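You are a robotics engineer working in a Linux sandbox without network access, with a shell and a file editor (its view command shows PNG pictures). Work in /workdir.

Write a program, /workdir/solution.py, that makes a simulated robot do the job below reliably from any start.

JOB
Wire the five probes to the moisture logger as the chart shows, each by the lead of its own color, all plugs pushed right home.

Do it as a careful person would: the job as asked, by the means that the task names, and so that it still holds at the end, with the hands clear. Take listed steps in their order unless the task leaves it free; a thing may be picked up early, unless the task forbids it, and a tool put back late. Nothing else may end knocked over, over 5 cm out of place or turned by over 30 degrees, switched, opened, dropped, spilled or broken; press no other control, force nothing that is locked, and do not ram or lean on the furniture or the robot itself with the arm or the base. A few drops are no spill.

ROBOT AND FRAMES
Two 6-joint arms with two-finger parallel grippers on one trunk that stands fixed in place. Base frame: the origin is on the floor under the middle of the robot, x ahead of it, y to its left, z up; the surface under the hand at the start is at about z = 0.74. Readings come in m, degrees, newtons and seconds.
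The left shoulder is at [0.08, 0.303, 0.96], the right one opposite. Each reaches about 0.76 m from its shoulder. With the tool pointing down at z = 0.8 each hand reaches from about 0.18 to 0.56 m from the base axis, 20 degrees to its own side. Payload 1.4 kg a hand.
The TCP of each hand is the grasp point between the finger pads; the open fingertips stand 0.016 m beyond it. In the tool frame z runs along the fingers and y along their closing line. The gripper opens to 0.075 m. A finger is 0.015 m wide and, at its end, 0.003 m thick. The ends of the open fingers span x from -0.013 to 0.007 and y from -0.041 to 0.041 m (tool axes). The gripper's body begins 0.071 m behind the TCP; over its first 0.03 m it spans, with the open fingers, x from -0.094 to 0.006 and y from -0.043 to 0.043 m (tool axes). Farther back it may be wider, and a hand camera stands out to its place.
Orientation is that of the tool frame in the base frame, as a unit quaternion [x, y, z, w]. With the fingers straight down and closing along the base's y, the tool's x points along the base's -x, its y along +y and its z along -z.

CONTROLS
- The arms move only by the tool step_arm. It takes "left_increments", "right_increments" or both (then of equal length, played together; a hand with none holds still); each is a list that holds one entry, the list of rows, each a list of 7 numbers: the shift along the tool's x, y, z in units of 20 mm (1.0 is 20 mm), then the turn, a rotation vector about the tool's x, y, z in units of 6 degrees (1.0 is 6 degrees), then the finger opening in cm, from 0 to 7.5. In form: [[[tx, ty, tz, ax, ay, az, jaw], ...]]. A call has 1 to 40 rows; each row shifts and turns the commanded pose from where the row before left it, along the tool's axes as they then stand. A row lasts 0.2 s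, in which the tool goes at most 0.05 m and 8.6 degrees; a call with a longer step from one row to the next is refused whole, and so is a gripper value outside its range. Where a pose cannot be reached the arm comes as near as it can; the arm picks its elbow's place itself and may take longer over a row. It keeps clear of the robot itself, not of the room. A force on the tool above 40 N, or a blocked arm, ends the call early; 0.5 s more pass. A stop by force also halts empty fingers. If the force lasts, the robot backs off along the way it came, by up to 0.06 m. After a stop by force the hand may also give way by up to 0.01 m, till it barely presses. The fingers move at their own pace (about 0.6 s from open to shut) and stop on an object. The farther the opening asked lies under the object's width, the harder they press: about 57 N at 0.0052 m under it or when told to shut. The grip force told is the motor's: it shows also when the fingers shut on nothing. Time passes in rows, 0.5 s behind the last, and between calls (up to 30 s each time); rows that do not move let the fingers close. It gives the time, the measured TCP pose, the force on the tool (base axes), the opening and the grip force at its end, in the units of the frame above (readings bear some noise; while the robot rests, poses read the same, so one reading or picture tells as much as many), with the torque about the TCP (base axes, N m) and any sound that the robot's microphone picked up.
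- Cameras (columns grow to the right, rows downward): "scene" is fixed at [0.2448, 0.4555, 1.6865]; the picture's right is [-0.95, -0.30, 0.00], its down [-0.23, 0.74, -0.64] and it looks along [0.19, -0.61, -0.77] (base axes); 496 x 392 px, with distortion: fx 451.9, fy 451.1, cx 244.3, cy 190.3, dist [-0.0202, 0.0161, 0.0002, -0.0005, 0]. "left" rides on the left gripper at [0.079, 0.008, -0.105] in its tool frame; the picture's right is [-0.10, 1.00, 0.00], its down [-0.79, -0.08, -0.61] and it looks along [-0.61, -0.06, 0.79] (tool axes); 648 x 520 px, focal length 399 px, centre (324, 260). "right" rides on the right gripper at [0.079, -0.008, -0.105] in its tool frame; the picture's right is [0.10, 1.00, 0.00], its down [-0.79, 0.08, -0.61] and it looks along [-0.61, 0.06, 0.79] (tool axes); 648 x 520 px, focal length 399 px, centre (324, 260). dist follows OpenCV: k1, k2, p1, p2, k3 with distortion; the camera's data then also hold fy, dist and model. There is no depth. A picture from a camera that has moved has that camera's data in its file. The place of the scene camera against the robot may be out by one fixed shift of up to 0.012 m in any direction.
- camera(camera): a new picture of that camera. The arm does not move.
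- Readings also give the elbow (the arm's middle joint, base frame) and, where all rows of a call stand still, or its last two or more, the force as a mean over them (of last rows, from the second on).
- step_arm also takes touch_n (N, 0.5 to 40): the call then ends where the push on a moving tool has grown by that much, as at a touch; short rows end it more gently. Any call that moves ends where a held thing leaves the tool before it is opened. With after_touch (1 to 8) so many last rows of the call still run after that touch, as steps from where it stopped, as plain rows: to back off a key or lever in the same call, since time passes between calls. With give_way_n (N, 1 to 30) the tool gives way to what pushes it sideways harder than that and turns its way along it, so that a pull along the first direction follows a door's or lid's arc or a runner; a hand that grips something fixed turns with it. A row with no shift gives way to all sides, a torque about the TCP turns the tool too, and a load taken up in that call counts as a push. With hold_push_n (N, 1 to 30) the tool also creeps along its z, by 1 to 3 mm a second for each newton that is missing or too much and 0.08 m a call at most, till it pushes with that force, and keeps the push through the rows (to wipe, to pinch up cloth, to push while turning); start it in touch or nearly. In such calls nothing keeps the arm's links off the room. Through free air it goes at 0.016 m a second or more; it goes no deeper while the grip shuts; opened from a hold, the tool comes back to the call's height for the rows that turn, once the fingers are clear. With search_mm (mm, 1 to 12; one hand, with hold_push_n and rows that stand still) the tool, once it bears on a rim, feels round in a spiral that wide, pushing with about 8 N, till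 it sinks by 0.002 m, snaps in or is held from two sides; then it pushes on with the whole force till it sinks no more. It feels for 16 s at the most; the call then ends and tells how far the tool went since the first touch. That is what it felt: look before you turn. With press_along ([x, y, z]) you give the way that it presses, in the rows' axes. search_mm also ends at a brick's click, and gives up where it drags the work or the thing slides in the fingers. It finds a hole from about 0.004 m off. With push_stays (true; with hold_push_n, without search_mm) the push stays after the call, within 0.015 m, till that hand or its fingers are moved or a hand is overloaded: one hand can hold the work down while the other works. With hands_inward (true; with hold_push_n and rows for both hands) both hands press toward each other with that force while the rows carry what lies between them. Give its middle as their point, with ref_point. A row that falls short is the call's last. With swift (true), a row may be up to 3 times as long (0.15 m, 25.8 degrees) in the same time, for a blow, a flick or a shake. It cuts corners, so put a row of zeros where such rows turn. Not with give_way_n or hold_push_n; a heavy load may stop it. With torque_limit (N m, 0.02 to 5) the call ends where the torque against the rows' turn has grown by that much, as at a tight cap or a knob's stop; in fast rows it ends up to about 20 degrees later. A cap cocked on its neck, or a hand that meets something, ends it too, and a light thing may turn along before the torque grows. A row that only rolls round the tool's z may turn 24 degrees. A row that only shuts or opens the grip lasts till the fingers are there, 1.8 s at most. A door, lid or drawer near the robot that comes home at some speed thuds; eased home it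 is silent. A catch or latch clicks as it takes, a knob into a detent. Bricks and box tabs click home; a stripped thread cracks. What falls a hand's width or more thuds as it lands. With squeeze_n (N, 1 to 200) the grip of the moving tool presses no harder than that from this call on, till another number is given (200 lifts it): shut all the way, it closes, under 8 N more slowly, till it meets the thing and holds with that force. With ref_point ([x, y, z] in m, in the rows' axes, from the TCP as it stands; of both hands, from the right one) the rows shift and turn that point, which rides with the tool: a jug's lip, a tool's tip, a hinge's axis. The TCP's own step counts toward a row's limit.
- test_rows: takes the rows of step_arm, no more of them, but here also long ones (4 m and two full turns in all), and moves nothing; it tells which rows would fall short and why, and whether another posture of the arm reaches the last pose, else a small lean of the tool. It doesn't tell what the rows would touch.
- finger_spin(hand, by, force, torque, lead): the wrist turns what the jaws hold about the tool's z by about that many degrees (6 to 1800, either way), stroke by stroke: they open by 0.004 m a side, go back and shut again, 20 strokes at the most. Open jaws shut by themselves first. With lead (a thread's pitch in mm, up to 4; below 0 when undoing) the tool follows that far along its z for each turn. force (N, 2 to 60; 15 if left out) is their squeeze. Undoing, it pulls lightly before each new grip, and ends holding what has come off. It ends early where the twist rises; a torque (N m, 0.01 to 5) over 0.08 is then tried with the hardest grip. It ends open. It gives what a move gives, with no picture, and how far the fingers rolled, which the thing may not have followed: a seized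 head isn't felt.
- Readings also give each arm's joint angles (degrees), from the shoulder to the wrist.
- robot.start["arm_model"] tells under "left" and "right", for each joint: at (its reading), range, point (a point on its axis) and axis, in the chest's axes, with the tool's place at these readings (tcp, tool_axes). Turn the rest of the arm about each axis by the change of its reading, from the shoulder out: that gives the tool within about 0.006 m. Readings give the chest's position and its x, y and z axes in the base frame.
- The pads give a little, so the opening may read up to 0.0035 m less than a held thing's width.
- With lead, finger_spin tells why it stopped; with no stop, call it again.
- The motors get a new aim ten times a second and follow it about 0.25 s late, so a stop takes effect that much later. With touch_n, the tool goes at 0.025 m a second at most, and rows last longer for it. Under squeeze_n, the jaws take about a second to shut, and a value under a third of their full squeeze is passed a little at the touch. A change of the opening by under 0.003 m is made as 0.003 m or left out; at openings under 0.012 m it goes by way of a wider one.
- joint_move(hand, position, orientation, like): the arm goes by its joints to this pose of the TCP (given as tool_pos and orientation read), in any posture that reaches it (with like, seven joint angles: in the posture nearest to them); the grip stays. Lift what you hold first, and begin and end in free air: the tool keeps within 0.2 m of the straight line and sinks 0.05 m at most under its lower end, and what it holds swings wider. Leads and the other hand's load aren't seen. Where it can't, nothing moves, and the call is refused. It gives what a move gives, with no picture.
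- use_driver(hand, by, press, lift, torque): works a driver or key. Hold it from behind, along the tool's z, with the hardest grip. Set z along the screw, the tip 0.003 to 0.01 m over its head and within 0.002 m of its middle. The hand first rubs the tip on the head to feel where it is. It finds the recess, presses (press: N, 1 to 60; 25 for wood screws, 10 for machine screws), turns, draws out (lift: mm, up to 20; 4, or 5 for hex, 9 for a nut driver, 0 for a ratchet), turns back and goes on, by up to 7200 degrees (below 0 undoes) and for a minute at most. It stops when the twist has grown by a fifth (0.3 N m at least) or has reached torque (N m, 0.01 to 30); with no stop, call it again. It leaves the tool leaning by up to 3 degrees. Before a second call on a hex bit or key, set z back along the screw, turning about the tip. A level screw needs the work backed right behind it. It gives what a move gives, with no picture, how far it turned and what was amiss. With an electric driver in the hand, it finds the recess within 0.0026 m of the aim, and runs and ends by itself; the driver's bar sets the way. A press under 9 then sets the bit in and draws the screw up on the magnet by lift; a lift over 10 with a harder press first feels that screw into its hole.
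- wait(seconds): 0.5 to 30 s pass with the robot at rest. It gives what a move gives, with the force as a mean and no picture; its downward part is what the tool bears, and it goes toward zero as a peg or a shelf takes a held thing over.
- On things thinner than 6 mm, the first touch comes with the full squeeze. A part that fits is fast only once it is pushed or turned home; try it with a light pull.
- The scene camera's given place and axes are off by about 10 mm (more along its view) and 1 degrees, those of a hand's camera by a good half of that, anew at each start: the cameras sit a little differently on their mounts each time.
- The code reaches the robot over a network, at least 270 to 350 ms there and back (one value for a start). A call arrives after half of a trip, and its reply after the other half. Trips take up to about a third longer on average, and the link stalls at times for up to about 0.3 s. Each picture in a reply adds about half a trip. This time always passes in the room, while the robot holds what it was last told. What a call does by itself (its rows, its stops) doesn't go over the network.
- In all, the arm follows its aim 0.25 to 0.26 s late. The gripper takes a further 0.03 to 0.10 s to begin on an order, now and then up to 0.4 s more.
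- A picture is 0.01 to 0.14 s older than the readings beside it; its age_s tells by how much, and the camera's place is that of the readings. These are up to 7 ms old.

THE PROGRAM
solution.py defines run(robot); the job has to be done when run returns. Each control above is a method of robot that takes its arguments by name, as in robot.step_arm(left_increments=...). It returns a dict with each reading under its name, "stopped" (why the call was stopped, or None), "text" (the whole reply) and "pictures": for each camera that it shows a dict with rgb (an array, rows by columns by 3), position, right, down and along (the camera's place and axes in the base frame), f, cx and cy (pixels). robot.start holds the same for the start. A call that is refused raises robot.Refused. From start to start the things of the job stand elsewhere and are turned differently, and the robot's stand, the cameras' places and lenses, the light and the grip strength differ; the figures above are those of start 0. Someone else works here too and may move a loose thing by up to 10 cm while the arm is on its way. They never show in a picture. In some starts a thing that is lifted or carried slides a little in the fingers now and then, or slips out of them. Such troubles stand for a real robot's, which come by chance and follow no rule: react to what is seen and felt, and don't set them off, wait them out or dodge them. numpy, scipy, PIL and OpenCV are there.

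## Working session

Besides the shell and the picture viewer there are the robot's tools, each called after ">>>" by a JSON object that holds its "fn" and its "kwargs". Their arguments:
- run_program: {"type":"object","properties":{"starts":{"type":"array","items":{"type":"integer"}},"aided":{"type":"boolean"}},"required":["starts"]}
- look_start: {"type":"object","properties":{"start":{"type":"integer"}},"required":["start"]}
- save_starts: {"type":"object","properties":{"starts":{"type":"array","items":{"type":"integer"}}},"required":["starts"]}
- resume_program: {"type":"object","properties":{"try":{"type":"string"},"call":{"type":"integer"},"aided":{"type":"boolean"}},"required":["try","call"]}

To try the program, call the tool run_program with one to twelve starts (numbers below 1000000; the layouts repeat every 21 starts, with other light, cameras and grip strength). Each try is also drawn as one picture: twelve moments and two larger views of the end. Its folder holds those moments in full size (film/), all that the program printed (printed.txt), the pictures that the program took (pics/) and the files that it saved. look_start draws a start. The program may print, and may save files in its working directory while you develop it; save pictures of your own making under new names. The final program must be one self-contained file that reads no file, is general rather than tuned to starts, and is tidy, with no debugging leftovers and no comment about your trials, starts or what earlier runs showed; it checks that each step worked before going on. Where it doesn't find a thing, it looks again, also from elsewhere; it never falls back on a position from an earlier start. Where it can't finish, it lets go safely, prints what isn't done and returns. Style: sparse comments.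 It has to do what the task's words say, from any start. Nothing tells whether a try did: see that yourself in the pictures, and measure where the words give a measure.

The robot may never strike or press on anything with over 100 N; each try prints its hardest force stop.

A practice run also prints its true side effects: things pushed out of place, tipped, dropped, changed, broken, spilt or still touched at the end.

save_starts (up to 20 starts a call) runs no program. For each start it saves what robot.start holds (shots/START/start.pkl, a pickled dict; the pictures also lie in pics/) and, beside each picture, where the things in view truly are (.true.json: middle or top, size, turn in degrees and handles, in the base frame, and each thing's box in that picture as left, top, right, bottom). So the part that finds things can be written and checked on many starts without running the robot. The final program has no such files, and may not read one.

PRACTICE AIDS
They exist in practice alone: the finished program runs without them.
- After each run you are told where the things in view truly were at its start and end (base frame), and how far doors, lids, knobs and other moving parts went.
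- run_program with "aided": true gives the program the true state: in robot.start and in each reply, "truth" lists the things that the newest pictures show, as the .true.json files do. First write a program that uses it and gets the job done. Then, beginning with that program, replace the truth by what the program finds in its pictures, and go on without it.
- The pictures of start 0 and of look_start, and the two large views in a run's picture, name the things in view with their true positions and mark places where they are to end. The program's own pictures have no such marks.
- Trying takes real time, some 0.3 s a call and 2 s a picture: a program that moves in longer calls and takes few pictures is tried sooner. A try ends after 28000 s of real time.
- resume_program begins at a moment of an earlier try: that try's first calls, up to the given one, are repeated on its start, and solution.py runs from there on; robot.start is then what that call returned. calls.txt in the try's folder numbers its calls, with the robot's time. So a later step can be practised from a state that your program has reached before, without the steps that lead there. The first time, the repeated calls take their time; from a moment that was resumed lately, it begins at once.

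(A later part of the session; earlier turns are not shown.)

```bash
cd /workdir && cat src/arm.py
```

```text
class Arm:
    """One arm. Its poses are true ones: the readings as corrected by the calibration."""

    def __init__(self, robot, side):
        self.robot, self.side = robot, side
        self.sign = 1 if side == "left" else -1
        self.kin = Kinematics(robot.start, side)
        self.base = flat(self.kin.point[0])
        self.errors, self.slack, self.snapped = np.zeros(15), np.zeros(6), False
        self.read(robot.start)
        self.aim = self.told
        self.jaw, self.mount, self.held, self.tether = 7.5, None, None, None

    def read(self, reply):
        side = self.side
        self.told = np.array(reply[side + "_tool_pos"]), Rot.from_quat(reply[side + "_orientation"]).as_matrix()
        self.q = self.kin.inverse(*self.told)
        self.flipped = np.radians(reply[side + "_joint angles"][3]) < self.kin.range[2, 0] - 0.35
        self.opening = reply[side + "_opening"]
        self.snapped = self.snapped or "snap" in reply["text"]

    def pose(self, q=None):
        p, R, _ = self.kin.forward((self.q + self.slack if q is None else q) + self.errors[:6])
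        return p + self.errors[12:], R

    def eye(self, p, R):
        return p + R @ (self.mount[0] + self.errors[6:9]), R @ turn(self.errors[9:12]) @ self.mount[1]

    def joints(self, p, R):
        return self.kin.inverse(p - self.errors[12:], R) - self.errors[:6]

    def margin(self, p, R):
        return self.kin.margin(self.joints(p, R))

    def upright(self, p, toward, lean=0.0):
        """Fingers down, the camera to one side, then leant so that the fingers point away from the base."""
        return turn(np.cross(unit(flat(p) - self.base), UP) * np.radians(lean)) @ frame(-UP, toward)

    def look(self):
        picture = self.robot.camera(camera=self.side)["pictures"][self.side]
        if self.mount is None:
            p, R = self.told
            self.mount = R.T @ (picture["position"] - p), R.T @ camera_axes(picture)
        view = View(picture, self)
        trace(view)
        return view

    def play(self, track, rest=2, **options):
        """Command a row of joint angles, as finely as the rows ask. False if the arm was stopped."""
        poses, last = [], self.kin.inverse(*self.aim)
        for q in track:
            probe = [self.kin.forward(last + (q - last) * u)[:2] for u in np.linspace(0, 1, 9)]
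            need = max(max(norm(b[0] - a[0]) / 0.036, np.degrees(norm(turn_of(a[1].T @ b[1]))) / 7)
                       for a, b in zip(probe, probe[1:]))
            count = max(int(np.ceil(8 * need)), 1)
            poses += [self.kin.forward(last + (q - last) * k / count)[:2] for k in range(1, count + 1)]
            last = q
        poses += (poses[-1:] or [self.aim]) * rest
        for k in range(0, len(poses), 40):
            rows = []
            for p, R in poses[k:k + 40]:
                shift, spin = self.aim[1].T @ (p - self.aim[0]), np.degrees(turn_of(self.aim[1].T @ R))
                rows.append([float(v) for v in (*shift / 0.02, *spin / 6, self.jaw)])
                self.aim = p, R
            reply = self.robot.step_arm(**{self.side + "_increments": [rows]}, **options)
            self.read(reply)
            trace(self, reply)
            lag = self.kin.inverse(*self.aim) - self.q
            self.slack = np.where(abs(lag) > np.radians(0.15), -BACKLASH * np.sign(lag), self.slack)
            if reply["stopped"] or "out of reach" in reply["text"] or self.flipped:
                self.settle()
                return False
        return True

    def settle(self):
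        """Make the commanded pose known again, with the elbow up, after a call that ended early."""
        q = np.clip(self.q, *self.kin.range.T)
        p, R = self.aim = self.kin.forward(q)[:2]
        try:
            self.read(self.robot.joint_move(hand=self.side, position=p.tolist(), like=np.insert(np.degrees(q), 2, 0).tolist(),
                                            orientation=Rot.from_matrix(R).as_quat().tolist()))
        except self.robot.Refused as refusal:
            log('! refused', refusal)
            self.aim = self.told

    def leading(self, track):
        """The aims that bring the joints, which lag by their friction, along a track."""
        aims, q, aim = [], self.q + self.slack, self.kin.inverse(*self.aim)
        for target in track:
            moves = np.abs(target - q) > np.radians(0.08)
            aim = np.where(moves, target + np.where(target > q, LAG_RISING + BACKLASH, LAG_FALLING - BACKLASH), aim)
            q = np.where(moves, target, q)
            aims.append(aim)
        return aims

    def line(self, start, end, step):
        (p0, R0), (p1, R1) = start, end
        spin = turn_of(R0.T @ R1)
        count = int(np.ceil(max(norm(p1 - p0) / step, np.degrees(norm(spin)) / 6, 1)))
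        return [(p0 + (p1 - p0) * k / count, R0 @ turn(spin * k / count)) for k in range(1, count + 1)]

    def follow(self, poses, rest=2):
        track = [self.joints(*pose) for pose in poses]
        return self.play(self.leading([q for q in track if self.kin.margin(q) > -3]), rest)

    def move(self, p, R=None, step=0.025, rest=2):
        now = self.pose()
        return self.follow(self.line(now, (p, now[1] if R is None else R), step), rest)

    def swing(self, p, R, rest=3):
        return self.play(self.leading([self.joints(p, R)]), rest)

    def travel(self, p, R):
        """Go up, across above all that stands on the table, and down; higher where a held lead would hang slack."""
        def raised(p, R):
            rise = max(TRAVEL_Z - hand_at(p, R, self.opening)[:, 2].min(), 0)
            lifts = [rise]
            if self.tether is not None:
                other, span = self.tether
                taut = other[2] + np.sqrt(max(span ** 2 - norm(flat(p - other)) ** 2, 0))
                lifts = np.linspace(max(min(taut, 1.06) - p[2], rise), rise, 4)
            inward = unit(self.base - flat(p))
            places = np.array([p + lift * UP + k * rise * inward for k in np.arange(0, 1.01, 0.1) for lift in lifts])
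            return places[np.minimum(self.margin(places, R), 2).argmax()], R

        now = self.pose()
        first, last = raised(*now), raised(p, R)
        track = np.linspace(self.joints(*first), self.joints(*last), 40)
        if self.kin.margin(track[-1]) < -3:
            return False
        count = np.degrees(np.abs(track[-1] - track[0]) * [1.5, 1.5, 1.5, 1, 1, 1]).max() / 6
        across = [raised(*self.pose(q)) for q in np.linspace(track[0], track[-1], int(count) + 2)[1:]]
        return self.follow(self.line(now, first, 0.03) + across + self.line(last, (p, R), 0.025))

    def inch(self, step, rows=1):
        """Turn joints by small angles against their friction; the others get an aim that leaves them where they are."""
        lag = np.where(step > 0, LAG_RISING, LAG_FALLING)
        lead = (self.kin.inverse(*self.aim) - self.q) / lag
        lead = lag * np.where(lead > 0.4, np.minimum(lead, 2), 0.9)
        aim = np.where(abs(step) > 0.001, step + lead + BACKLASH * np.sign(step) + self.slack, (LAG_RISING + LAG_FALLING) / 2)
        return self.play([self.q + aim - step * rest for rest in np.linspace(0, 1, rows)[::-1]])

    def tip(self):
        p, R = self.pose()
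        return p + R @ self.held[0]

    def jacobian(self):
        p, R, points = self.kin.forward(self.q)
        axes = np.array([turn_of(self.kin.forward(self.q + 1e-3 * step)[1] @ R.T) for step in np.eye(6)]) / 1e-3
        return np.cross(axes, p + R @ self.held[0] - points).T

    def rise(self, height):
        """Move the held tip up or down by the shoulder alone, along an arc that friction cannot bend."""
        z = self.tip()[2]
        self.inch(np.eye(6)[1] * height / self.jacobian()[2, 1])
        return self.tip()[2] - z

    def touch_down(self, z, known):
        """Lower the held tip onto a surface at about that height, or at just that height if it is known."""
        self.rise(z - 0.003 - self.tip()[2])
        for _ in range(6):
            if (known and self.tip()[2] < z + 0.0006) or self.rise(-0.004) > -0.002:
                break

    def steer(self, target):
        """Move the held tip by the wrist alone onto the shoulder's arc through the target."""
        for _ in range(4):
            step, jacobian = np.zeros(6), self.jacobian()
            step[3:5] = np.linalg.solve(jacobian[:, [1, 3, 4]], target - self.tip())[1:]
            log('  steer', np.degrees(step[3:5] * 10))
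            if norm(jacobian @ step) < 0.0004:
                break
            self.inch(np.clip(step, -0.04, 0.04), 4)

    def press(self, force, rows=1, q=None):
        """Aim the joints so far beyond where they stand that the held tip bears with this force."""
        spring = force @ self.jacobian() / STIFFNESS
        q = self.q if q is None else q
        aim = q + spring + np.clip(2 * spring + 10 * (q - self.q), LAG_FALLING, LAG_RISING)
        return self.play(np.linspace(self.kin.inverse(*self.aim), aim, rows + 1)[1:], 1)

    def grip(self, jaw, rest=1, **options):
        self.jaw = jaw
        return self.play([], rest, **options)

    def holds(self, radius):
        return abs(self.opening - 2 * radius + 0.001) < 0.0022
```

```bash
cd /workdir && cat src/see.py
```

```text
def find_fingertips(views):
    """The pixels of the open fingertips: what is never table in any of the pictures is finger."""
    warm = np.min([cv2.GaussianBlur(view.warm, (0, 0), 0.8) for view in views], axis=0)
    tips = []
    for left, root in ((150, 130), (370, 470)):
        part = warm[150:300, left:left + 130]
        mask = np.uint8(part > (np.median(part[:15]) + np.median(warm[310:340, root:root + 30])) / 2)
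        count, labels, stats, _ = cv2.connectedComponentsWithStats(
            cv2.morphologyEx(mask, cv2.MORPH_OPEN, np.ones((3, 3))))
        if count < 2:
            return None
        v, u = np.nonzero(labels == 1 + stats[1:, 4].argmax())
        tips.append([left + u[v < v.min() + 5].mean(), 150 + v.min()])
    tips = np.array(tips)
    return tips if tips[:, 1].min() > 152 and 180 < norm(tips[0] - tips[1]) < 285 else None


def find_rings(view):
    """The pixels of the middles of the free ports: grey discs on black."""
    points, uv = view.from_above(PORT_Z)
    grey = view.tone.mean(axis=2)
    plan = sample(grey, uv)
    score = cv2.erode(plan * view.shows(points), hoop(6)) - cv2.dilate(plan, hoop(13))
    found = []
    for centre in points[peaks(cv2.GaussianBlur(score, (0, 0), 1), 0.2, 15)]:
        def outline(x):
            stretch = np.array([[1 + x[2], x[4], 0], [x[4], 1 + x[3], 0], [0, 0, 1]])
            return [centre + flat(x[:3]) + circle(PORT_RADIUS * k) @ stretch for k in (1, 1.01)]

        x, good = fit_outline(view, grey, outline, np.zeros(5), np.array([0.005, 0.005, 0.2, 0.2, 0.1]), (4, 2))
        if good.mean() > 0.75:
            found.append(view.project(centre + flat(x[:3])))
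    return np.reshape(found, (-1, 2))


def find_sockets(view):
    """The colour and the pixel of each free socket: an evenly coloured disc with a dark hole."""
    points, uv = view.from_above(SOCKET_Z)
    plan = sample(view.bright, uv)
    low, high = cv2.erode(plan, hoop(6, 10)), cv2.dilate(plan, hoop(6, 10))
    depth = np.maximum(low - cv2.GaussianBlur(plan, (0, 0), 0.8), 0) * (high - low < 0.3) * view.shows(points)
    found = []
    for i, j in zip(*peaks(depth, 0.12, 15)):
        rim = view.project(points[i, j] + circle(0.008, 12))
        colours = [c for c in COLOURS if np.mean(sample(view.shade(c), rim) > 0) > 0.8]
        near = np.s_[max(i - 3, 0):i + 4, max(j - 3, 0):j + 4]
        if colours:
            found.append((colours[0], np.average(uv[near].reshape(-1, 2), axis=0, weights=depth[near].ravel())))
    return found


def row_of_ports(points):
    """Which of the points are five in a row at the ports' pitch, from the robot's left to its right."""
    for first, last in itertools.permutations(points, 2):
        if first[1] > last[1] and abs(norm(last - first) / (4 * PORT_PITCH) - 1) < 0.15:
            gaps = lengths(np.linspace(first, last, 5)[:, None] - points)
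            if gaps.min(axis=1).max() < 0.006:
                return gaps.argmin(axis=1)
    return None


def marks_on(view, centre, axis, along, across=(0,)):
    """Pixels of a grid, given in mm along and across rods, as these face the camera."""
    side = np.cross(axis, centre - view.origin)
    side /= lengths(side)[..., None]
    grid = np.array(list(itertools.product(along, across))) / 1000
    return view.project(centre[..., None, :] + grid[:, :1] * axis[..., None, :] + grid[:, 1:] * side[..., None, :])


def plug_likeness(view, colour, centre, axis):
    """How well the body of a plug at each of these poses fills a patch of its colour: up to 2."""
    tint = view.tint(colour)
    core = marks_on(view, centre, axis, (-10, -5, 0, 5, 10))
    full = np.maximum(sample(tint, core).mean(axis=-1, keepdims=True), 0.6)

    def share(along, across):
        return np.clip(3 * sample(tint, marks_on(view, centre, axis, along, across)) / full - 1, 0, 1).mean(axis=-1)

    body = share((-12, -6, 0, 6, 12), (-4.5, 0, 4.5)) * np.minimum(
        1.6 * np.mean(sample(view.shade(colour), core) > 0, axis=-1), 1)
    return body + 0.5 * (1 - share((-10, 0, 10), (-9, 9))) + 0.5 * (1 - share((-19, 19), (-5, 5)))


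def cylinder_outline(view, centre, axis, radius, half, ends=(-1, 1)):
    sight = centre - view.origin
    across = unit(np.cross(axis, sight))
    bulge = np.cross(axis, across) * np.sign(sight @ axis)
    edge = [(centre + s * half * axis + k * radius * across, k * across)
            for s in np.linspace(-0.85, 0.85, 8) for k in (-1, 1)]
    edge += [(centre + k * half * axis + radius * (np.cos(a) * across + k * np.sin(a) * bulge), k * axis)
             for a in np.radians(np.linspace(40, 140, 8)) for k in ends]
    points, outward = np.array(edge).transpose(1, 0, 2)
    return points, points + 1e-4 * outward


def find_plugs(view, colour, bench, z=TABLE + PLUG_RADIUS):
    """The middle, the heading of the pin and the score of each plug that lies level at that height."""
    tint = view.tint(colour)
    width = cv2.distanceTransform(np.uint8((view.shade(colour) > -0.05) & (tint > 0.45)), cv2.DIST_L2, 5)
    v, u = peaks(width * view.free, 2, 3)
    points = view.on_plane(np.column_stack([u, v]), z)
    depth = (points - view.origin) @ view.axes[:, 2]
    radius = width[v, u] * depth / view.focal
    points = points[(radius > 0.0036) & (radius < 0.016) & (depth < 0.5) & bench.in_sight(view, points)][:1500]
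    axes = circle(1.0, 36)
    centres = points[:, None, None] + np.array([-0.005, 0, 0.005])[:, None, None] * axes
    centres, axes = centres.reshape(-1, 3), np.broadcast_to(axes, centres.shape).reshape(-1, 3)
    score = plug_likeness(view, colour, centres, axes)
    centres, axes, score = centres[score > 1.5], axes[score > 1.5], score[score > 1.5]
    relief, body, pin = (sample(view.bright, marks_on(view, centres, axes, along))
                         for along in ((-22, -20, -18), (-5, 0, 5), (20, 22, 24)))
    score += 0.5 * np.clip((np.minimum(body.mean(axis=1), pin.mean(axis=1)) - relief.min(axis=1)) / 0.8, 0, 1)
    if colour == "white":
        score -= np.maximum(0.4 - sample(view.table, marks_on(view, centres, axes, (-15, 0, 15), (-13, 13))).mean(axis=1), 0)
    found = []
    while len(score) and score.max() > 2.2 and len(found) < 4:
        centre, axis = centres[score.argmax()], axes[score.argmax()]

        def plug(x):
            return centre + flat(x[:3]) + x[3] * (view.origin - centre) / (view.origin - centre)[2], turn(UP * x[2]) @ axis

        x, good = fit_outline(view, np.clip(tint, 0.1, 0.9),
                              lambda x: cylinder_outline(view, *plug(x), PLUG_RADIUS, PLUG_HALF),
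                              np.zeros(4), np.array([0.003, 0.003, 0.15, 0.006]), (5, 3, 2))
        if good.mean() > 0.36 and view.shows(centre + np.outer([-0.022, 0, 0.022], axis)).all():
            found.append((centre + flat(x[:3]), plug(x)[1], score.max(), good.mean()))
        offset = centres - centre
        score[(abs(offset @ axis) < 0.028) & (abs(offset @ np.cross(UP, axis)) < 0.01)] = 0
    return found


def find_cord(view, colour, bench):
    """Rows of: a point of a cord on the table, its direction there, and the width of bare table on both sides."""
    tint = view.tint(colour)
    v, u = np.nonzero((view.shade(colour) > -0.05) & (tint > 0.4) & view.free)
    points = view.on_plane(np.column_stack([u, v]), TABLE + 0.002)
    order = np.argsort(-tint[v, u])
    points = points[order][np.unique(np.rint(points[order] / 0.004), axis=0, return_index=True)[1]]
    points = points[((points - view.origin) @ view.axes[:, 2] < 0.5) & bench.in_sight(view, points)]
    centres, axes = np.broadcast_arrays(points[:, None], circle(1.0, 36)[:18])
    line = sample(tint, marks_on(view, centres, axes, (-8, -4, 0, 4, 8))).mean(axis=-1)
    line -= np.maximum(sample(tint, marks_on(view, centres, axes, (-4, 0, 4), (-5, 5))), 0).mean(axis=-1)
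    axes = axes[np.arange(len(points)), line.argmax(axis=1)]
    steps = np.arange(7, 24, 2)
    bare = sample(view.table, marks_on(view, points, axes, (-5, 5), np.r_[steps, -steps])) > 0.5
    room = 0.005 + 0.002 * np.cumprod(bare.reshape(len(points), 4, len(steps)).all(axis=1), axis=1).sum(axis=1)
    keep = (line.max(axis=1) > 0.35) & (room > 0.008)
    return np.column_stack([points, axes, room])[keep]


def merge_plugs(views, colour, bench):
    """The plugs that these pictures agree on, the surest first."""
    seen = [(centre, axis, (score - 2.1) * (0.3 + edges) * (unit(view.origin - centre)[2] / norm(view.origin - centre)) ** 2)
            for view in views for centre, axis, score, edges in find_plugs(view, colour, bench)]
    centres, axes, weights = (np.array(part) for part in zip(*seen)) if seen else np.zeros((3, 0))
    plugs = []
    while weights.any() and len(plugs) < 2:
        close = lengths(centres[:, None] - centres) < 0.012
        group = close[(close @ weights).argmax()]
        best = (weights * group).argmax()
        plugs.append((centres[best], axes[best] * np.sign((weights * group) @ axes @ axes[best])))
        weights[group] = 0
    return plugs


def trace_cord(bench, colour):
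    """The points of the cord that hang together with its loose plugs, and the way from each to the nearest tip."""
    plugs, cord = bench.plugs[colour], bench.cords[colour]
    for centre, axis in itertools.chain(*bench.plugs.values()):
        cord = cord[lengths(cord[:, :3] - centre - 0.003 * axis) > 0.03]
    if not plugs:
        return cord[:0], np.zeros(0)
    nodes = np.vstack([centre - 0.024 * axis for centre, axis in plugs] + [cord[:, :3]])
    gaps = lengths(nodes[:, None] - nodes)
    way = dijkstra(np.where(gaps < 0.025, gaps, 0), indices=range(len(plugs)), min_only=True)[len(plugs):]
    return cord[way < 0.45], way[way < 0.45] + 0.052


def read_chart(view):
    """The index of each colour's port. The rows run from port 1 down to port 5, each led by a disc of its colour."""
    coloured, discs = [colour for colour in COLOURS if colour != "white"], []
    for colour in coloured:
        width = cv2.distanceTransform(np.uint8((view.shade(colour) > 0) & view.free), cv2.DIST_L2, 5)
        v, u = peaks(cv2.GaussianBlur(width, (0, 0), 1.5), 5, 15)
        discs.append(sorted(zip(u, v, width[v, u]), key=lambda disc: -disc[2])[:5])
    best = -np.inf, None
    for choice in map(np.array, itertools.product(*discs)):
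        rays, radius = view.rays(choice[:, :2]), choice[:, 2].mean()
        order = np.argsort(-rays[:, 2] / lengths(rays))
        for gap in range(5) if choice[:, 2].min() > 0.75 * radius else ():
            rows = np.delete(np.arange(5), gap)
            step, first = np.polyfit(rows, choice[order, :2], 1)
            if lengths(first + np.outer(rows, step) - choice[order, :2]).max() < 0.3 * radius < norm(step) / 7 < radius / 2:
                white = sample(view.tone.min(axis=2), first + gap * step + circle(0.5 * radius, 12)[:, :2]).min()
                if white > best[0]:
                    best = white, {"white": gap, **{coloured[k]: int(row) for k, row in zip(order, rows)}}
    return best[1]


def held_likeness(view, colour, centre, axis):
    """How well the edges of the body, the strain relief and the pin lie on edges of the picture."""
    across = np.cross(axis, centre - view.origin)
    across /= lengths(across)[:, None]
    near = np.cross(axis, across)
    tail_first = np.sum(axis * (centre - view.origin), axis=1) > 0

    def drop(image, inner, outer, angles):
        marks = [(a, r * np.cos(t), r * np.sin(t)) for a, r in (inner, outer) for t in np.radians(angles)]
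        values = sample(image, view.project(centre[:, None] + np.array(marks) / 1000 @ np.stack([axis, near, across], axis=1)))
        return values[:, :len(angles)] - values[:, len(angles):]

    def fit(edges):
        return sum(weight * np.tanh(drop(*edge) / scale).mean(axis=1) for *edge, scale, weight in edges)

    tint, light = np.clip(view.tint(colour), 0, 1), np.log(np.exp(view.bright) - 5)
    arc, wide = np.arange(-50, 51, 20), np.arange(-90, 91, 30)
    from_behind = [(tint, (13.5, 6.5), (14.9, 6.5), arc, 0.4, 3), (light, (-13.8, 4.5), (-14.8, 3.6), arc, 0.7, 2),
                   (light, (-24.2, 2.3), (-22.8, 2.6), wide, 0.7, 1.5)]
    from_ahead = [(tint, (13.5, 6.5), (14.9, 6.5), 180 + arc, 0.4, 3), (tint, (-13.5, 6.5), (-14.9, 6.5), arc, 0.4, 2),
                  (light, (-24.2, 2.3), (-22.8, 2.6), wide, 0.7, 1.5)]
    sides = [(tint, (a, 6), (a, 7), (-90, 90), 0.4, 0.7) for a in (-8, 0, 6, 12)]
    sides += [(light, (a, r + 0.5), (a, r - 0.5), (-90, 90), 0.7, 0.5) for a, r in ((-19, 3.3), (-22.5, 2.8))]
    pin = np.hstack([drop(view.tone, *edge) for edge in (((28, 0), (29.4, 0), (0,)), ((27.2, 1), (28.3, 1.8), (-90, 90)),
                                                         ((25, 1.5), (25, 2.5), (-90, 90)))])
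    return np.where(tail_first, fit(from_behind), fit(from_ahead) - 0.5) + fit(sides) + 1.5 * np.tanh(lengths(pin) / 0.4).mean(axis=1)


def find_held(view, colour, least=-10, most=120):
    """The tip and the axis, in the tool's axes, of a plug held between these angles to the fingers, or None."""
    def plugs(x):
        axis = np.column_stack([np.sin(x[:, 0]), 0 * x[:, 0], np.cos(x[:, 0])])
        return PINCH + x[:, 1:2] * axis + x[:, 2:] * [0, 1, 0], axis

    def best(*ranges):
        x = np.array(list(itertools.product(*ranges)))
        centre, axis = plugs(x)
        score = held_likeness(view, colour, view.p + centre @ view.R.T, axis @ view.R.T)
        return x[score > score.max() - 0.02].mean(axis=0), score.max()

    angles, shifts = np.radians(np.arange(least, most + 1)), np.arange(-0.009, 0.013, 0.0003)
    x, _ = best(angles[::3], shifts[::2], [-0.0006, 0.0006])
    x, _ = best(x[:1], x[1:2], np.linspace(-0.0015, 0.0015, 21))
    x, score = best(angles, shifts, x[2:])
    (centre,), (axis,) = plugs(x[None])
    log('  held', view.n, colour, 'alpha', np.degrees(x[0]).round(1), x[1:3] * 1000, 'score', np.round(score, 1), true_alpha(view, colour))
    return (centre + (PLUG_HALF + PIN_LENGTH) * axis, axis) if score > 6.7 else None


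def angle_of(plug):
    return np.degrees(np.arctan2(plug[1][0], plug[1][2]))


def level_grid(centre, yaw, half, cell):
    a, b = np.meshgrid(*(np.arange(-round(h / cell), round(h / cell) + 1) * cell for h in half), indexing="ij")
    return centre + a[..., None] * heading(yaw) + b[..., None] * heading(yaw + 90)


def pattern(view, points, window=True):
    """The fine detail that a picture shows on a level grid, and how far each place of it counts."""
    plan = sample(view.tone, view.project(points))
    seen = cv2.GaussianBlur(np.float32(cv2.erode(np.uint8(view.shows(points)), np.ones((7, 7))) * window), (0, 0), 1.5)
    detail = cv2.GaussianBlur(plan, (0, 0), 1) - cv2.GaussianBlur(plan, (0, 0), 2.5)
    return detail * (seen / np.hypot(lengths(detail), 0.08))[..., None], seen


def match(wide, patch):
    """How well a pattern fits in a wider one, and by how many cells it then lies off the middle."""
    def product(a, b):
        return cv2.matchTemplate(np.float32(a), np.float32(b), cv2.TM_CCORR)

    energy = np.sum(patch[0] ** 2, axis=2)
    shared = product(wide[1] ** 2, energy) + 0.1 * energy.sum()
    score = product(wide[0], patch[0]) / np.sqrt(shared * (abs(product(np.sum(wide[0] ** 2, axis=2), patch[1] ** 2)) + 0.1 * shared))
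    i, j = np.add(np.unravel_index(score[1:-1, 1:-1].argmax(), np.subtract(score.shape, 2)), 1)
    fine = [np.clip((c - a) / max(4 * b - 2 * a - 2 * c, 1e-9), -1, 1) for a, b, c in (score[i - 1:i + 2, j], score[i, j - 1:j + 2])]
    return score[i, j], np.array([i, j]) + fine - np.array(score.shape) // 2


def find_hole(view, guess, reach):
    """The middle of the dark spot nearest to the guess, on the guess's level, or None."""
    points = level_grid(guess, 0, (reach + 0.004,) * 2, 0.0003)
    plan = cv2.GaussianBlur(sample(view.bright, view.project(points)), (0, 0), 1)
    seen = cv2.erode(np.uint8(view.shows(points)), hoop(9)) * (lengths(points - guess) < reach)
    depth = (cv2.erode(plan, hoop(9)) - cv2.dilate(plan, hoop(1, 3))) * seen
    if depth.max() < 0.25:
        return None
    near = lengths(points - points[np.unravel_index(depth.argmax(), depth.shape)]) < 0.0028
    dark = np.maximum(np.median(plan[near]) / 2 + plan[near].min() / 2 + 0.1 - plan[near], 0)
    return np.average(points[near], axis=0, weights=dark)
```

```bash
cd /workdir && cat src/bench.py src/plan.py
```

```text
def outside(a, b):
    return np.hypot(np.maximum(a, 0), np.maximum(b, 0)) + np.minimum(np.maximum(a, b), 0)


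class Bench:
    """Where the logger and the probes stand, and which plugs are in."""

    def __init__(self):
        self.logger = None
        self.sockets = {}
        self.block_yaw = 0.0
        self.wiring = {}
        self.seated = set()
        self.tried = []
        self.plugs = {colour: [] for colour in COLOURS}
        self.cords = {colour: np.zeros((0, 7)) for colour in COLOURS}
        self.ground = self.chart = self.lid_pattern = None

    def ports(self, logger=None):
        x, y, yaw = self.logger if logger is None else logger
        return np.array([x, y, PORT_Z]) + np.outer(np.arange(-2, 3) * PORT_PITCH, [np.cos(yaw), np.sin(yaw), 0])

    def set_ports(self, points):
        along = points[-1] - points[0]
        self.logger = np.r_[points.mean(axis=0)[:2], np.arctan2(along[1], along[0])]

    def boxes(self):
        """The logger and the wood block: middle, long axis, half length, half width, top."""
        along = heading(np.degrees(self.logger[2]))
        boxes = [(flat(self.logger) - PORT_SETBACK * np.cross(UP, along), along, 0.12, 0.0425, PORT_Z)]
        if "green" in self.sockets:
            boxes.append((flat(self.sockets["green"]), heading(self.block_yaw), 0.07, 0.0475, PROBE_TOP))
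        return boxes

    def lid(self, skew=0, margin=0):
        half = 0.126 + margin, 0.048 + margin
        return level_grid(at_height(self.logger, PORT_Z), np.degrees(self.logger[2]) + skew, half, 0.001)

    def posts(self):
        """All that is round: middle, radius, top."""
        posts = [(hole, 0.008, hole[2] + 0.042) for hole in (self.hole(*key) for key in self.seated)]
        for colour, socket in self.sockets.items():
            posts.append((socket, SOCKET_RADIUS, SOCKET_Z))
            if colour == "white":
                posts += [(socket, 0.029, PROBE_TOP), (socket, 0.052, TABLE + 0.008)]
            elif colour != "green":
                posts.append((socket, 0.05, PROBE_TOP))
        return posts

    def hole(self, colour, end):
        return self.sockets[colour] if end == "probe" else self.ports()[self.wiring[colour]]

    def anchor(self, colour):
        """The top of the one plug of this lead that is in, or None."""
        return next((self.hole(*key) + 0.04 * UP for key in self.seated if key[0] == colour), None)

    def tug(self, colour, others, place):
        """The cost of what bringing one plug to that place does to the other, which is in or lies on the table."""
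        anchor = self.anchor(colour)
        if anchor is not None or not others:
            span = 0 if anchor is None else norm(flat(place - anchor))
            return 200 * max(span - 0.3, 0) if span < 0.38 else np.inf
        centre, axis = others[0]
        way = flat(place - centre)
        facing = unit(way) @ axis
        pull = norm(way) - 0.29 + 0.03 * facing
        if pull <= 0:
            return 0
        path = centre + np.outer(np.linspace(0, pull, 6), unit(way))
        room = self.footing(path) - 0.02 - np.linspace(0, 0.25 * pull, 6)
        return (100 + 30 * facing) * pull + 400 * max(-room.min(), 0)

    def tether(self, colour):
        """The other end of a lead that is being carried, and how far from it the hand is to keep."""
        if self.anchor(colour) is not None:
            return self.anchor(colour), 0.3
        return next(((centre, 0.26) for centre, _ in self.plugs[colour]), None)

    def clearance(self, points, chart=True):
        """The distance of points from the nearest thing on the table."""
        sides = [(lengths((points - middle)[..., :2]) - radius, top) for middle, radius, top in self.posts()]
        for middle, along, long, wide, top in self.boxes():
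            a, b = abs((points - middle) @ along) - long, abs((points - middle) @ np.cross(UP, along)) - wide
            sides.append((outside(a, b), top))
        room = np.min([outside(side, points[..., 2] - top) for side, top in sides], axis=0)
        if chart and self.chart is not None:
            room = np.minimum(room, self.mapped(self.chart, points) + 0.3 * (points[..., 2] - TABLE))
        return room

    def litter_room(self, points, but):
        """The level distance of each set of points from the loose plugs, leaving out the plug at the given place."""
        room = np.ones(len(points))
        for centre, axis in itertools.chain(*self.plugs.values()):
            offset = points - centre
            gap = outside(abs(offset @ axis) - 0.018, abs(offset @ np.cross(UP, axis)) - PLUG_RADIUS).min(axis=1)
            room = np.where(lengths(but - centre) > 0.006, np.minimum(room, gap), room)
        return room

    def walls(self):
        """Places on upright faces to lever a pin against, the way into the face, and how little they are liked."""
        for k, (middle, along, long, wide, top) in enumerate(self.boxes()):
            across = np.cross(UP, along)
            for normal, depth, side, half in ((along, long, across, wide), (across, wide, along, 0.05)):
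                for sign, shift in itertools.product((-1, 1), np.linspace(0.0125 - half, half - 0.0125, 7)):
                    point = middle + sign * depth * normal + shift * side + (top - 0.017) * UP
                    yield point, -sign * normal, 4 * k + 20 * abs(shift)
        for colour, socket in self.sockets.items():
            for angle in range(0, 360, 15) if colour not in ("green", "white") else ():
                yield at_height(socket, PROBE_TOP - 0.017) + 0.05 * heading(angle), -heading(angle), 3

    def in_sight(self, view, points):
        """Whether nothing stands between the camera and points on the table."""
        rise = (view.origin - points) / (view.origin[2] - points[..., 2:])
        seen = np.min([self.clearance(points + rise * h, False) for h in (0.004, 0.02, 0.035, 0.045, 0.06)], axis=0) > 0
        if self.chart is not None:
            seen &= (self.mapped(self.chart, points) > 0) & (self.mapped(self.ground, points) > -0.03)
        return seen

    @staticmethod
    def mapped(grid, points):
        return sample(grid, (points[..., 1::-1] - MAP_CORNER[::-1]) / MAP_CELL)

    def footing(self, points):
        """How much free table there is round these points."""
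        return np.minimum(self.clearance(points), self.mapped(self.ground, points))

    def note(self, view):
        """Bring the cords and the places of the probes and the logger up to date with a picture."""
        for colour, uv in find_sockets(view):
            socket = view.on_plane(uv, SOCKET_Z)
            if (colour, "probe") not in self.seated and norm(socket - view.origin) < 0.4:
                if colour not in self.sockets or 0.01 < norm(socket - self.sockets[colour]) < 0.13:
                    log('  SOCKET MOVED', view.n, colour, socket * 1000)
                    self.sockets[colour] = socket
        self.track_logger(view)
        for colour, cord in self.cords.items():
            cord = np.vstack([find_cord(view, colour, self), cord[~self.shown(view, cord[:, :3])]])
            self.cords[colour] = cord[np.unique(np.rint(cord[:, :3] / 0.005), axis=0, return_index=True)[1]]

    def shown(self, view, points):
        return view.shows(points) & self.in_sight(view, points) & (lengths(points - view.origin) < 0.42)

    def track_logger(self, view):
        """Find the lid's print in a picture and follow the logger if it has moved. False if it is not found."""
        def fit(skew, reach):
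            return (*match(pattern(view, self.lid(skew, reach)), self.lid_pattern), skew)

        if view.shows(self.lid()).mean() < 0.2 or norm(view.origin - self.ports()[2]) > 0.45:
            return False
        score, shift, skew = fit(0, 0.008)
        log('  lid', view.n, round(float(score), 2), shift, 'share', view.shows(self.lid()).mean().round(2))
        if score < 0.44:
            score, shift, skew = max((fit(skew, 0.11) for skew in range(-30, 31, 3)), key=lambda f: f[0] - abs(f[2]) / 300)
            log('  lid wide', round(float(score), 2), shift, skew)
        if score > 0.44 and (skew or norm(shift) > 6):
            yaw = self.logger[2] + np.radians(skew)
            self.logger = np.r_[self.logger[:2] + (turn(UP * yaw) @ np.r_[shift, 0])[:2] / 1000, yaw]
            log('  LOGGER MOVED', self.logger * 1000)
        return score > 0.44

    def map_table(self, views):
        """Distances to the table's rim and to the foot of the chart, and how the wood block is turned."""
        points = np.dstack(np.meshgrid(*(np.arange(n) * MAP_CELL + c for n, c in zip(MAP_SIZE, MAP_CORNER)),
                                       [TABLE], indexing="ij"))
        bare = np.any([view.shows(points) & (sample(view.table, view.project(points)) > 0.5) for view in views], axis=0)
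        disc = cv2.getStructuringElement(cv2.MORPH_ELLIPSE, (9, 9))
        room = self.clearance(points, False)
        top = cv2.morphologyEx(np.uint8(bare | (room < 0.015)), cv2.MORPH_OPEN, np.ones((3, 3)))
        top = cv2.morphologyEx(top, cv2.MORPH_CLOSE, disc)
        behind = points[..., 0] > self.logger[0] + 0.12
        top[behind & (room < 0.06)] = 1
        labels = cv2.connectedComponents(top)[1]
        top = labels == np.median(labels[room < 0])

        def distance(mask):
            inner, outer = (cv2.distanceTransform(np.uint8(m), cv2.DIST_L2, 5) for m in (mask, ~mask))
            return (inner - outer) * MAP_CELL

        self.ground = distance(top)
        self.chart = distance(top | (points[..., 0] < self.logger[0] + 0.22) | (abs(points[..., 1] - self.logger[1]) > 0.4))
        self.turn_block(views)

    def turn_block(self, views):
        if "green" not in self.sockets:
            return
        rim = np.array([(a * 0.066, b * 0.0435, 0) for a in np.linspace(-1, 1, 13) for b in np.linspace(-1, 1, 9)
                        if max(abs(a), abs(b)) == 1])
        yaws = np.arange(0, 180, 1.5)
        points = at_height(self.sockets["green"], PROBE_TOP) + rim @ turns(UP, np.radians(yaws)).transpose(0, 2, 1)
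        misses = sum(np.sum(view.shows(points) & (sample(view.shade("wood"), view.project(points)) < 0), axis=1)
                     for view in views if view.shows(self.sockets["green"]))
        if np.ndim(misses):
            self.block_yaw = yaws[sum(np.roll(misses, k) * (6 - abs(k)) for k in range(-5, 6)).argmin()]

    def guess_sockets(self, sights):
        middle = self.ports()[2]
        for colour in COLOURS:
            points = np.reshape([view.on_plane(uv, SOCKET_Z) for view, _, sockets, _ in sights
                                 for c, uv in sockets if c == colour], (-1, 3))
            points = points[(lengths(points - middle) < 0.5) & (abs(points[:, 0] - middle[0]) < 0.26)]
            if len(points):
                close = lengths(points[:, None] - points) < 0.04
                self.sockets[colour] = np.median(points[close[close.sum(axis=1).argmax()]], axis=0)

    def calibrate(self, arms, tips, sights, loose):
        """Fit the errors of the arms and cameras together with the places of the ports, sockets and plugs."""
        things = [(c, "socket", socket) for c, socket in self.sockets.items()]
        things += [(c, "plug", centre) for c, plugs in self.plugs.items() for centre, _ in plugs]
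        places = np.array([place for _, _, place in things]).reshape(-1, 3)
        marks = []
        for view, rings, sockets, plugs in sights:
            seen = []
            for kind, found, reach in (("socket", sockets, 0.05 if loose else 0.015), ("plug", plugs, 0.02)):
                for colour, uv in found:
                    gaps = [(norm(view.on_plane(uv, place[2]) - place), k) for k, (*name, place) in enumerate(things)
                            if name == [colour, kind]]
                    if gaps and min(gaps)[0] < reach:
                        seen.append((5 + min(gaps)[1], uv))
            points = view.on_plane(rings, PORT_Z)
            row = row_of_ports(points)
            if row is not None:
                seen += enumerate(rings[row])
            elif not loose:
                gaps = lengths(points[:, None] - self.ports())
                seen += [(gap.argmin(), uv) for gap, uv in zip(gaps, rings) if gap.min() < 0.012]
            if seen:
                marks.append((view, [k for k, _ in seen], np.array([uv for _, uv in seen])))
        errors = np.r_[np.radians([1, 1, 1, 2, 1.5, 3]), [0.01] * 3, np.radians([0.7] * 3), 0.008, 0.004, 0.003]
        spread = np.r_[errors, errors, 0.1, 0.1, 0.3, [0.1] * 2 * len(places)]
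        prior = np.r_[np.zeros(30), self.logger, places[:, :2].ravel()]

        @functools.lru_cache(4)
        def cameras(arm, _):
            return {view: arm.eye(*arm.pose(view.q)) for view, _, _ in marks if view.arm is arm}

        def misses(x):
            arms[0].errors, arms[1].errors, self.logger, places[:, :2] = x[:15], x[15:30], x[30:33], x[33:].reshape(-1, 2)
            points, out = np.vstack([self.ports(), places]), [(x - prior) / spread]
            for view, which, uv in marks:
                view.origin, view.axes = cameras(view.arm, view.arm.errors.tobytes())[view]
                out.append((view.project(points[which]) - uv).ravel())
            for view, uv in tips:
                view.origin, view.axes = view.arm.eye(np.zeros(3), np.eye(3))
                out.append((view.project(FINGERTIPS) - uv).ravel())
            return np.concatenate(out)

        fit = least_squares(misses, np.r_[arms[0].errors, arms[1].errors, prior[30:]], x_scale=spread,
                            loss="soft_l1" if loose else "cauchy", f_scale=2.0, max_nfev=25)
        left = misses(fit.x)[len(prior):]
        self.sockets = dict(zip(self.sockets, places))
        for view, *_ in sights:
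            view.place()
        log('calibrated', len(left), np.median(abs(left)).round(2), np.mean(abs(left) > 3).round(2), self.logger * 1000, {c: s[:2] * 1000 for c, s in self.sockets.items()})
        for arm in arms: log(arm.side, np.degrees(arm.errors[:6]), arm.errors[6:9] * 1000, np.degrees(arm.errors[9:12]), arm.errors[12:] * 1000)


def hand_points():
    """Points on the shut fingers, the gripper's body and the camera (tool axes), and the finger each moves with."""
    z, flank, thick = np.array(FINGER[::-1]).T
    points = []
    for h in np.linspace(0.016, -0.054, 8):
        back = np.interp(h, z, flank)
        points += [(x, sign * np.interp(h, z, thick), h, sign)
                   for x in np.linspace(0.007, back, 2 - int(back / 0.02)) for sign in (-1, 1)]
    points += itertools.product(np.linspace(-0.094, 0.006, 6), np.linspace(-0.05, 0.05, 6), (-0.062, -0.1), [0])
    points += [(x, y, z, 0) for x, z in ((0.03, -0.085), (0.055, -0.088), (0.08, -0.09), (0.1, -0.1), (0.108, -0.125))
               for y in (-0.028, -0.01, 0.01, 0.028)]
    return np.array(points)[:, :3], np.outer(np.array(points)[:, 3], [0, 0.5, 0])


HAND, HAND_OPENS = hand_points()


def hand_at(p, R, opening):
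    return p[..., None, :] + (HAND + np.multiply.outer(opening, HAND_OPENS)) @ np.swapaxes(R, -1, -2)


def hand_room(bench, points):
    return np.minimum(bench.clearance(points).min(axis=-1), points[..., HAND[:, 2] < -0.02, 2].min(axis=-1) - TABLE)


def grasp_pose(centre, axis, radius, tilt):
    """The pose that pinches a level rod with the fingertips down on what it lies on."""
    R = np.stack([axis, np.cross(axis, UP), 0 * axis - UP], axis=-1) @ tilt
    corners = np.array([(x, y * (radius + 0.003), 0.016) for x in (-0.004, 0.007) for y in (-1, 1)])
    up = R[..., 2, :]
    depth = (radius + (up @ corners.T).min(axis=-1)) / up[..., 2]
    return centre - depth[..., None] * R[..., 2], R


def one_rod(centre, axis):
    return centre[None], axis[None], np.zeros(1)


def plan_grasp(arm, bench, rods, radius, angles):
    """The cheapest grasp of one of the rods (middles, axes, costs) at one of the angles (skew, lean, pitch, cost)."""
    centres, axes, costs = (np.repeat(part, len(angles), axis=0) for part in rods)
    tilts = np.tile(Rot.from_euler("ZXY", angles[:, :3], degrees=True).as_matrix(), (len(rods[0]), 1, 1))
    p, R = grasp_pose(centres, axes, radius, tilts)
    above = p - HOVER * R[..., 2]
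    margin = np.minimum(arm.margin(p, R), arm.margin(above, R))
    costs = costs + np.tile(angles[:, 3], len(rods[0])) + 0.3 * np.maximum(10 - margin, 0)
    costs += sum(10 * (lengths(centres - centre) < 0.02) for centre in bench.tried)
    order = np.argsort(costs)
    order = order[margin[order] > 2]
    best = Grasp(np.inf)
    for part in np.split(order, np.arange(100, len(order), 100))[:40]:
        if not len(part) or costs[part[0]] > best.cost:
            break
        for spare, penalty in ((0.018, 0), (0.011, 2)):
            opening = 2 * radius + spare + 0.014 * abs(tilts[part, 0, 1])
            low = hand_at(p[part], R[part], opening)
            room = np.minimum(hand_room(bench, low), hand_room(bench, hand_at(above[part], R[part], opening)))
            room = np.minimum(room, bench.litter_room(low[:, :8], centres[part]) + 0.002)
            total = np.where(room > 0.002, costs[part] + penalty + 600 * np.maximum(0.012 - room, 0), np.inf)
            if total.min() < best.cost:
                k = part[total.argmin()]
                best = Grasp(total.min(), arm, centres[k], axes[k], radius, tilts[k], opening[total.argmin()], angles, k // len(angles))
    return best


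def plan_pivot(arm, bench, held, goal, start, tug):
    """The cheapest wall at which a plug, held at that angle to the fingers, can be levered round to the goal."""
    best = np.inf, None
    for point, inward, penalty in bench.walls():
        cost = penalty + 10 * norm(flat(point - start)) + tug(point)
        if cost < best[0]:
            p, R = (np.array(part) for part in zip(*pivot_path(point, inward, held, goal, 0, np.linspace(0, 1, 4))))
            p, R = np.vstack([p, p[:1] - 0.02 * inward, p[-1:] + 0.08 * UP]), R[[0, 1, 2, 3, 0, 3]]
            margin = arm.margin(p, R).min()
            room = hand_room(bench, hand_at(p, R, 0.013)).min() if margin > 3 else 0
            room = min(room, bench.clearance(point - 0.035 * inward) - 0.012)
            cost += 0.3 * max(10 - margin, 0) + 400 * max(0.008 - room, 0)
            if room > 0.002 and cost < best[0]:
                best = cost, (point, inward)
    return best


def leaning(toward, lean):
    """The camera on that side, the fingers pointing down and away from it."""
    return frame(-UP * np.cos(np.radians(lean)) - toward * np.sin(np.radians(lean)), toward)


def pivot_path(point, inward, held, goal, overlap, stages):
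    """Poses that carry the pinch up and toward a wall, round the pin's tip, which stays at that point of it."""
    poses = []
    for u in stages:
        slope = np.radians(30 + 55 * u)
        R = leaning(inward, (held - 60) * (1 - u) + (goal - 10) * u)
        pinch = point + inward * (overlap * min(0.3 + 5 * u, 1) - LEVER * np.cos(slope))
        poses.append((pinch + UP * LEVER * (1.1 * np.sin(slope) - 0.05) - R @ PINCH, R))
    return poses


def plan_seat(arm, bench, hole, plug, trail):
    """The cost and the axes of the best way to hold a plug (tip and axis in the tool's axes) upright over a hole."""
    upright = frame(-UP, unit(arm.base - flat(hole))) @ frame(plug[1], np.array([1.0, 0, 0])).T
    rolls = np.arange(-100, 101, 10)
    R = turns(UP, np.radians(rolls)) @ upright
    p = hole - R @ plug[0]
    margin = np.minimum(arm.margin(p + 0.04 * UP, R), arm.margin(p - 0.04 * UP, R))
    room = bench.clearance(hand_at(p - PIN_LENGTH * UP, R, 0.024)[:, HAND[:, 2] < -0.02]).min(axis=-1)
    costs = abs(rolls) / 60 + 2 * (1 + R[:, :, 0] @ trail) + 0.3 * np.maximum(15 - margin, 0) + 300 * np.maximum(0.02 - room, 0)
    costs[(margin < 2) | (room < 0.002)] = np.inf
    return costs.min(), R[costs.argmin()]


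def held_at(angle):
    """The tip and the axis, in the tool's axes, of a plug that points so many degrees away from the fingers."""
    axis = turn([0, np.radians(angle), 0]) @ UP
    return PINCH + (LEVER - 0.002) * axis, axis


def gripped(grasp):
    return held_at(np.sign(grasp.tilt[0, 0]) * np.degrees(np.arccos(grasp.tilt[0, 2])))


def grasp_angles(skews, leans, pitches, lean_scale, best_pitch=0):
    angles = np.array(list(itertools.product(skews, leans, pitches)), float)
    skew, lean, pitch = angles.T
    return np.column_stack([angles, (5 + abs(lean) / 2) * abs(np.sin(np.radians(skew))) + (lean / lean_scale) ** 2 + abs(pitch - best_pitch) / 15])


ANY_SKEW = (0, 20, -20, 40, -40, 180, 160, -160, 140, -140)
CORD_ANGLES = grasp_angles(ANY_SKEW, (0, 8, -8, 15, -15), (0, 12, -12, 24, -24, -36, -44), 8)
PLUG_ANGLES = grasp_angles(ANY_SKEW, (0, 8, -8, 16, -16, 24, -24, 31, -31), (0, 12, -12, 24, -24, -33, -41, 31), 12)
PIN_FIRST_ANGLES = grasp_angles((0, 12, -12, 25, -25), (0, 6, -6, 12, -12), (-15, -8, 0, 8, 15, 22), 6, 12)


def hanging_pose(arm, p, toward):
    """The pose at p with the camera on that side that leans away from the base no more than it must."""
    R = np.array([arm.upright(p, toward, lean) for lean in range(0, 86, 5)])
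    return p, R[np.minimum(arm.margin(p, R), 8).argmax()]


def spots(bench, colour, length, skews, litter=()):
    """Places beside the logger for plugs to lie pin first: the costs, the foremost tips and the ways out."""
    middle, along = bench.boxes()[0][:2]
    port, probe = (bench.hole(colour, end) for end in ENDS)
    cords = np.vstack([cord[:, :3] for c, cord in bench.cords.items() if c != colour] + [UP])
    plugs = [plug for c in COLOURS if c != colour for plug in bench.plugs[c]] + list(litter)
    plugs = np.vstack([centre + np.outer([-0.02, 0, 0.02], axis) for centre, axis in plugs] + [UP])
    sign, gap, shift, skew = np.array(list(itertools.product(
        (-1, 1), (0.05, 0.08, 0.12, 0.17, 0.23), np.linspace(-0.06, 0.06, 9), skews))).T[..., None]
    outs = sign * (turns(UP, np.radians(skew[:, 0])) @ along)
    tips = middle + sign * (0.12 + gap) * along + shift * np.cross(UP, along) + TABLE * UP
    beds = tips[:, None] + np.linspace(0.015, length, 5)[:, None] * outs[:, None]
    tails = beds[:, -1:] + np.array([[0.04], [0.08], [0.12]]) * outs[:, None]
    costs = abs(skew[:, 0]) / 30 + 30 * lengths(flat(tips - port)) + 15 * lengths(flat(tips - probe))
    for weight, room, wanted in ((300, bench.footing(beds), 0.06), (50, bench.footing(tails), 0.03),
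                                 (200, KDTree(cords).query(beds)[0], 0.035), (400, KDTree(plugs).query(beds)[0], 0.05)):
        costs += weight * np.maximum(wanted - room.min(axis=1), 0)
    return costs, tips, outs


def plan_lay(arm, bench, colour, short, long, side):
    """The cost and the hand's poses for laying out a lead that hangs in two strands, the short one on that side."""
    anchor = bench.anchor(colour)
    for cost, tip, out in sorted(zip(*spots(bench, colour, long - short + 0.05, (-20, 0, 20))), key=lambda spot: spot[0]):
        toward = np.cross(UP, out) * -np.sign(np.cross(UP, out)[0])
        step = 0.015 * side * toward
        corners = [tip - step + (long + 0.13) * UP, tip - step - 0.02 * out + (long + 0.01) * UP,
                   tip + step + (long - short) * out + short * UP, tip + step + (long + 0.005) * out + 0.02 * UP]
        if anchor is None or lengths(corners - anchor).max() < LEAD_LENGTH - short - 0.08:
            poses = [hanging_pose(arm, p, toward) for p in corners]
            if min(arm.margin(*pose) for pose in poses) > 3 and hand_room(bench, hand_at(*poses[-1], 0.02)) > 0.003:
                return cost, poses
    return np.inf, None


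def pick_costs(arm, tips, outs):
    """How awkward it is for an arm to pick up plugs that lie like this with the camera on the pin's side."""
    tilts = Rot.from_euler("ZY", [(skew, 10) for skew in (0, 20, -20)], degrees=True).as_matrix()
    margins = [arm.margin(*grasp_pose(tips + LEVER * outs + PLUG_RADIUS * UP, -outs, PLUG_RADIUS, tilt)) for tilt in tilts]
    return np.clip(0.6 * (20 - np.max(margins, axis=0)), 0, 20)


def plan_place(arm, bench, colour, plug, others, seats):
    """The cost and the pose for putting a held plug down beside the logger, and how it will lie there.

    seats tells for each arm how awkward the plug's hole is.
    """
    costs, tips, outs = spots(bench, colour, 0.05, range(-75, 76, 25), others)
    costs += np.min([min(cost, 30) + pick_costs(picker, tips, outs) for picker, cost in seats.items()], axis=0)
    best = np.inf, None, None
    for cost, tip, out in sorted(zip(costs, tips, outs), key=lambda spot: spot[0]):
        if cost > best[0]:
            break
        cost += bench.tug(colour, others, tip + 0.05 * out)
        if cost < best[0]:
            p, R = hanging_pose(arm, tip + LEVER * out + 0.02 * UP, -out * np.sign(plug[1][0]))
            ends = np.array([plug[0], plug[0] - 0.014 * plug[1], plug[0] - 0.045 * plug[1], [0, 0, 0.016]]) @ R[2]
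            p[2] = TABLE - np.min(ends - [0, 0.005, 0.005, 0.001])
            cost += 30 * (1 + R[2, 2])
            if (cost < best[0] and arm.margin(np.array([p, p + 0.1 * UP + 0.03 * out]), R).min() > 2
                    and hand_room(bench, hand_at(p, R, 0.024)) > 0.004):
                best = cost, (p, R), (tip + 0.028 * out + PLUG_RADIUS * UP, -out)
    return best
```

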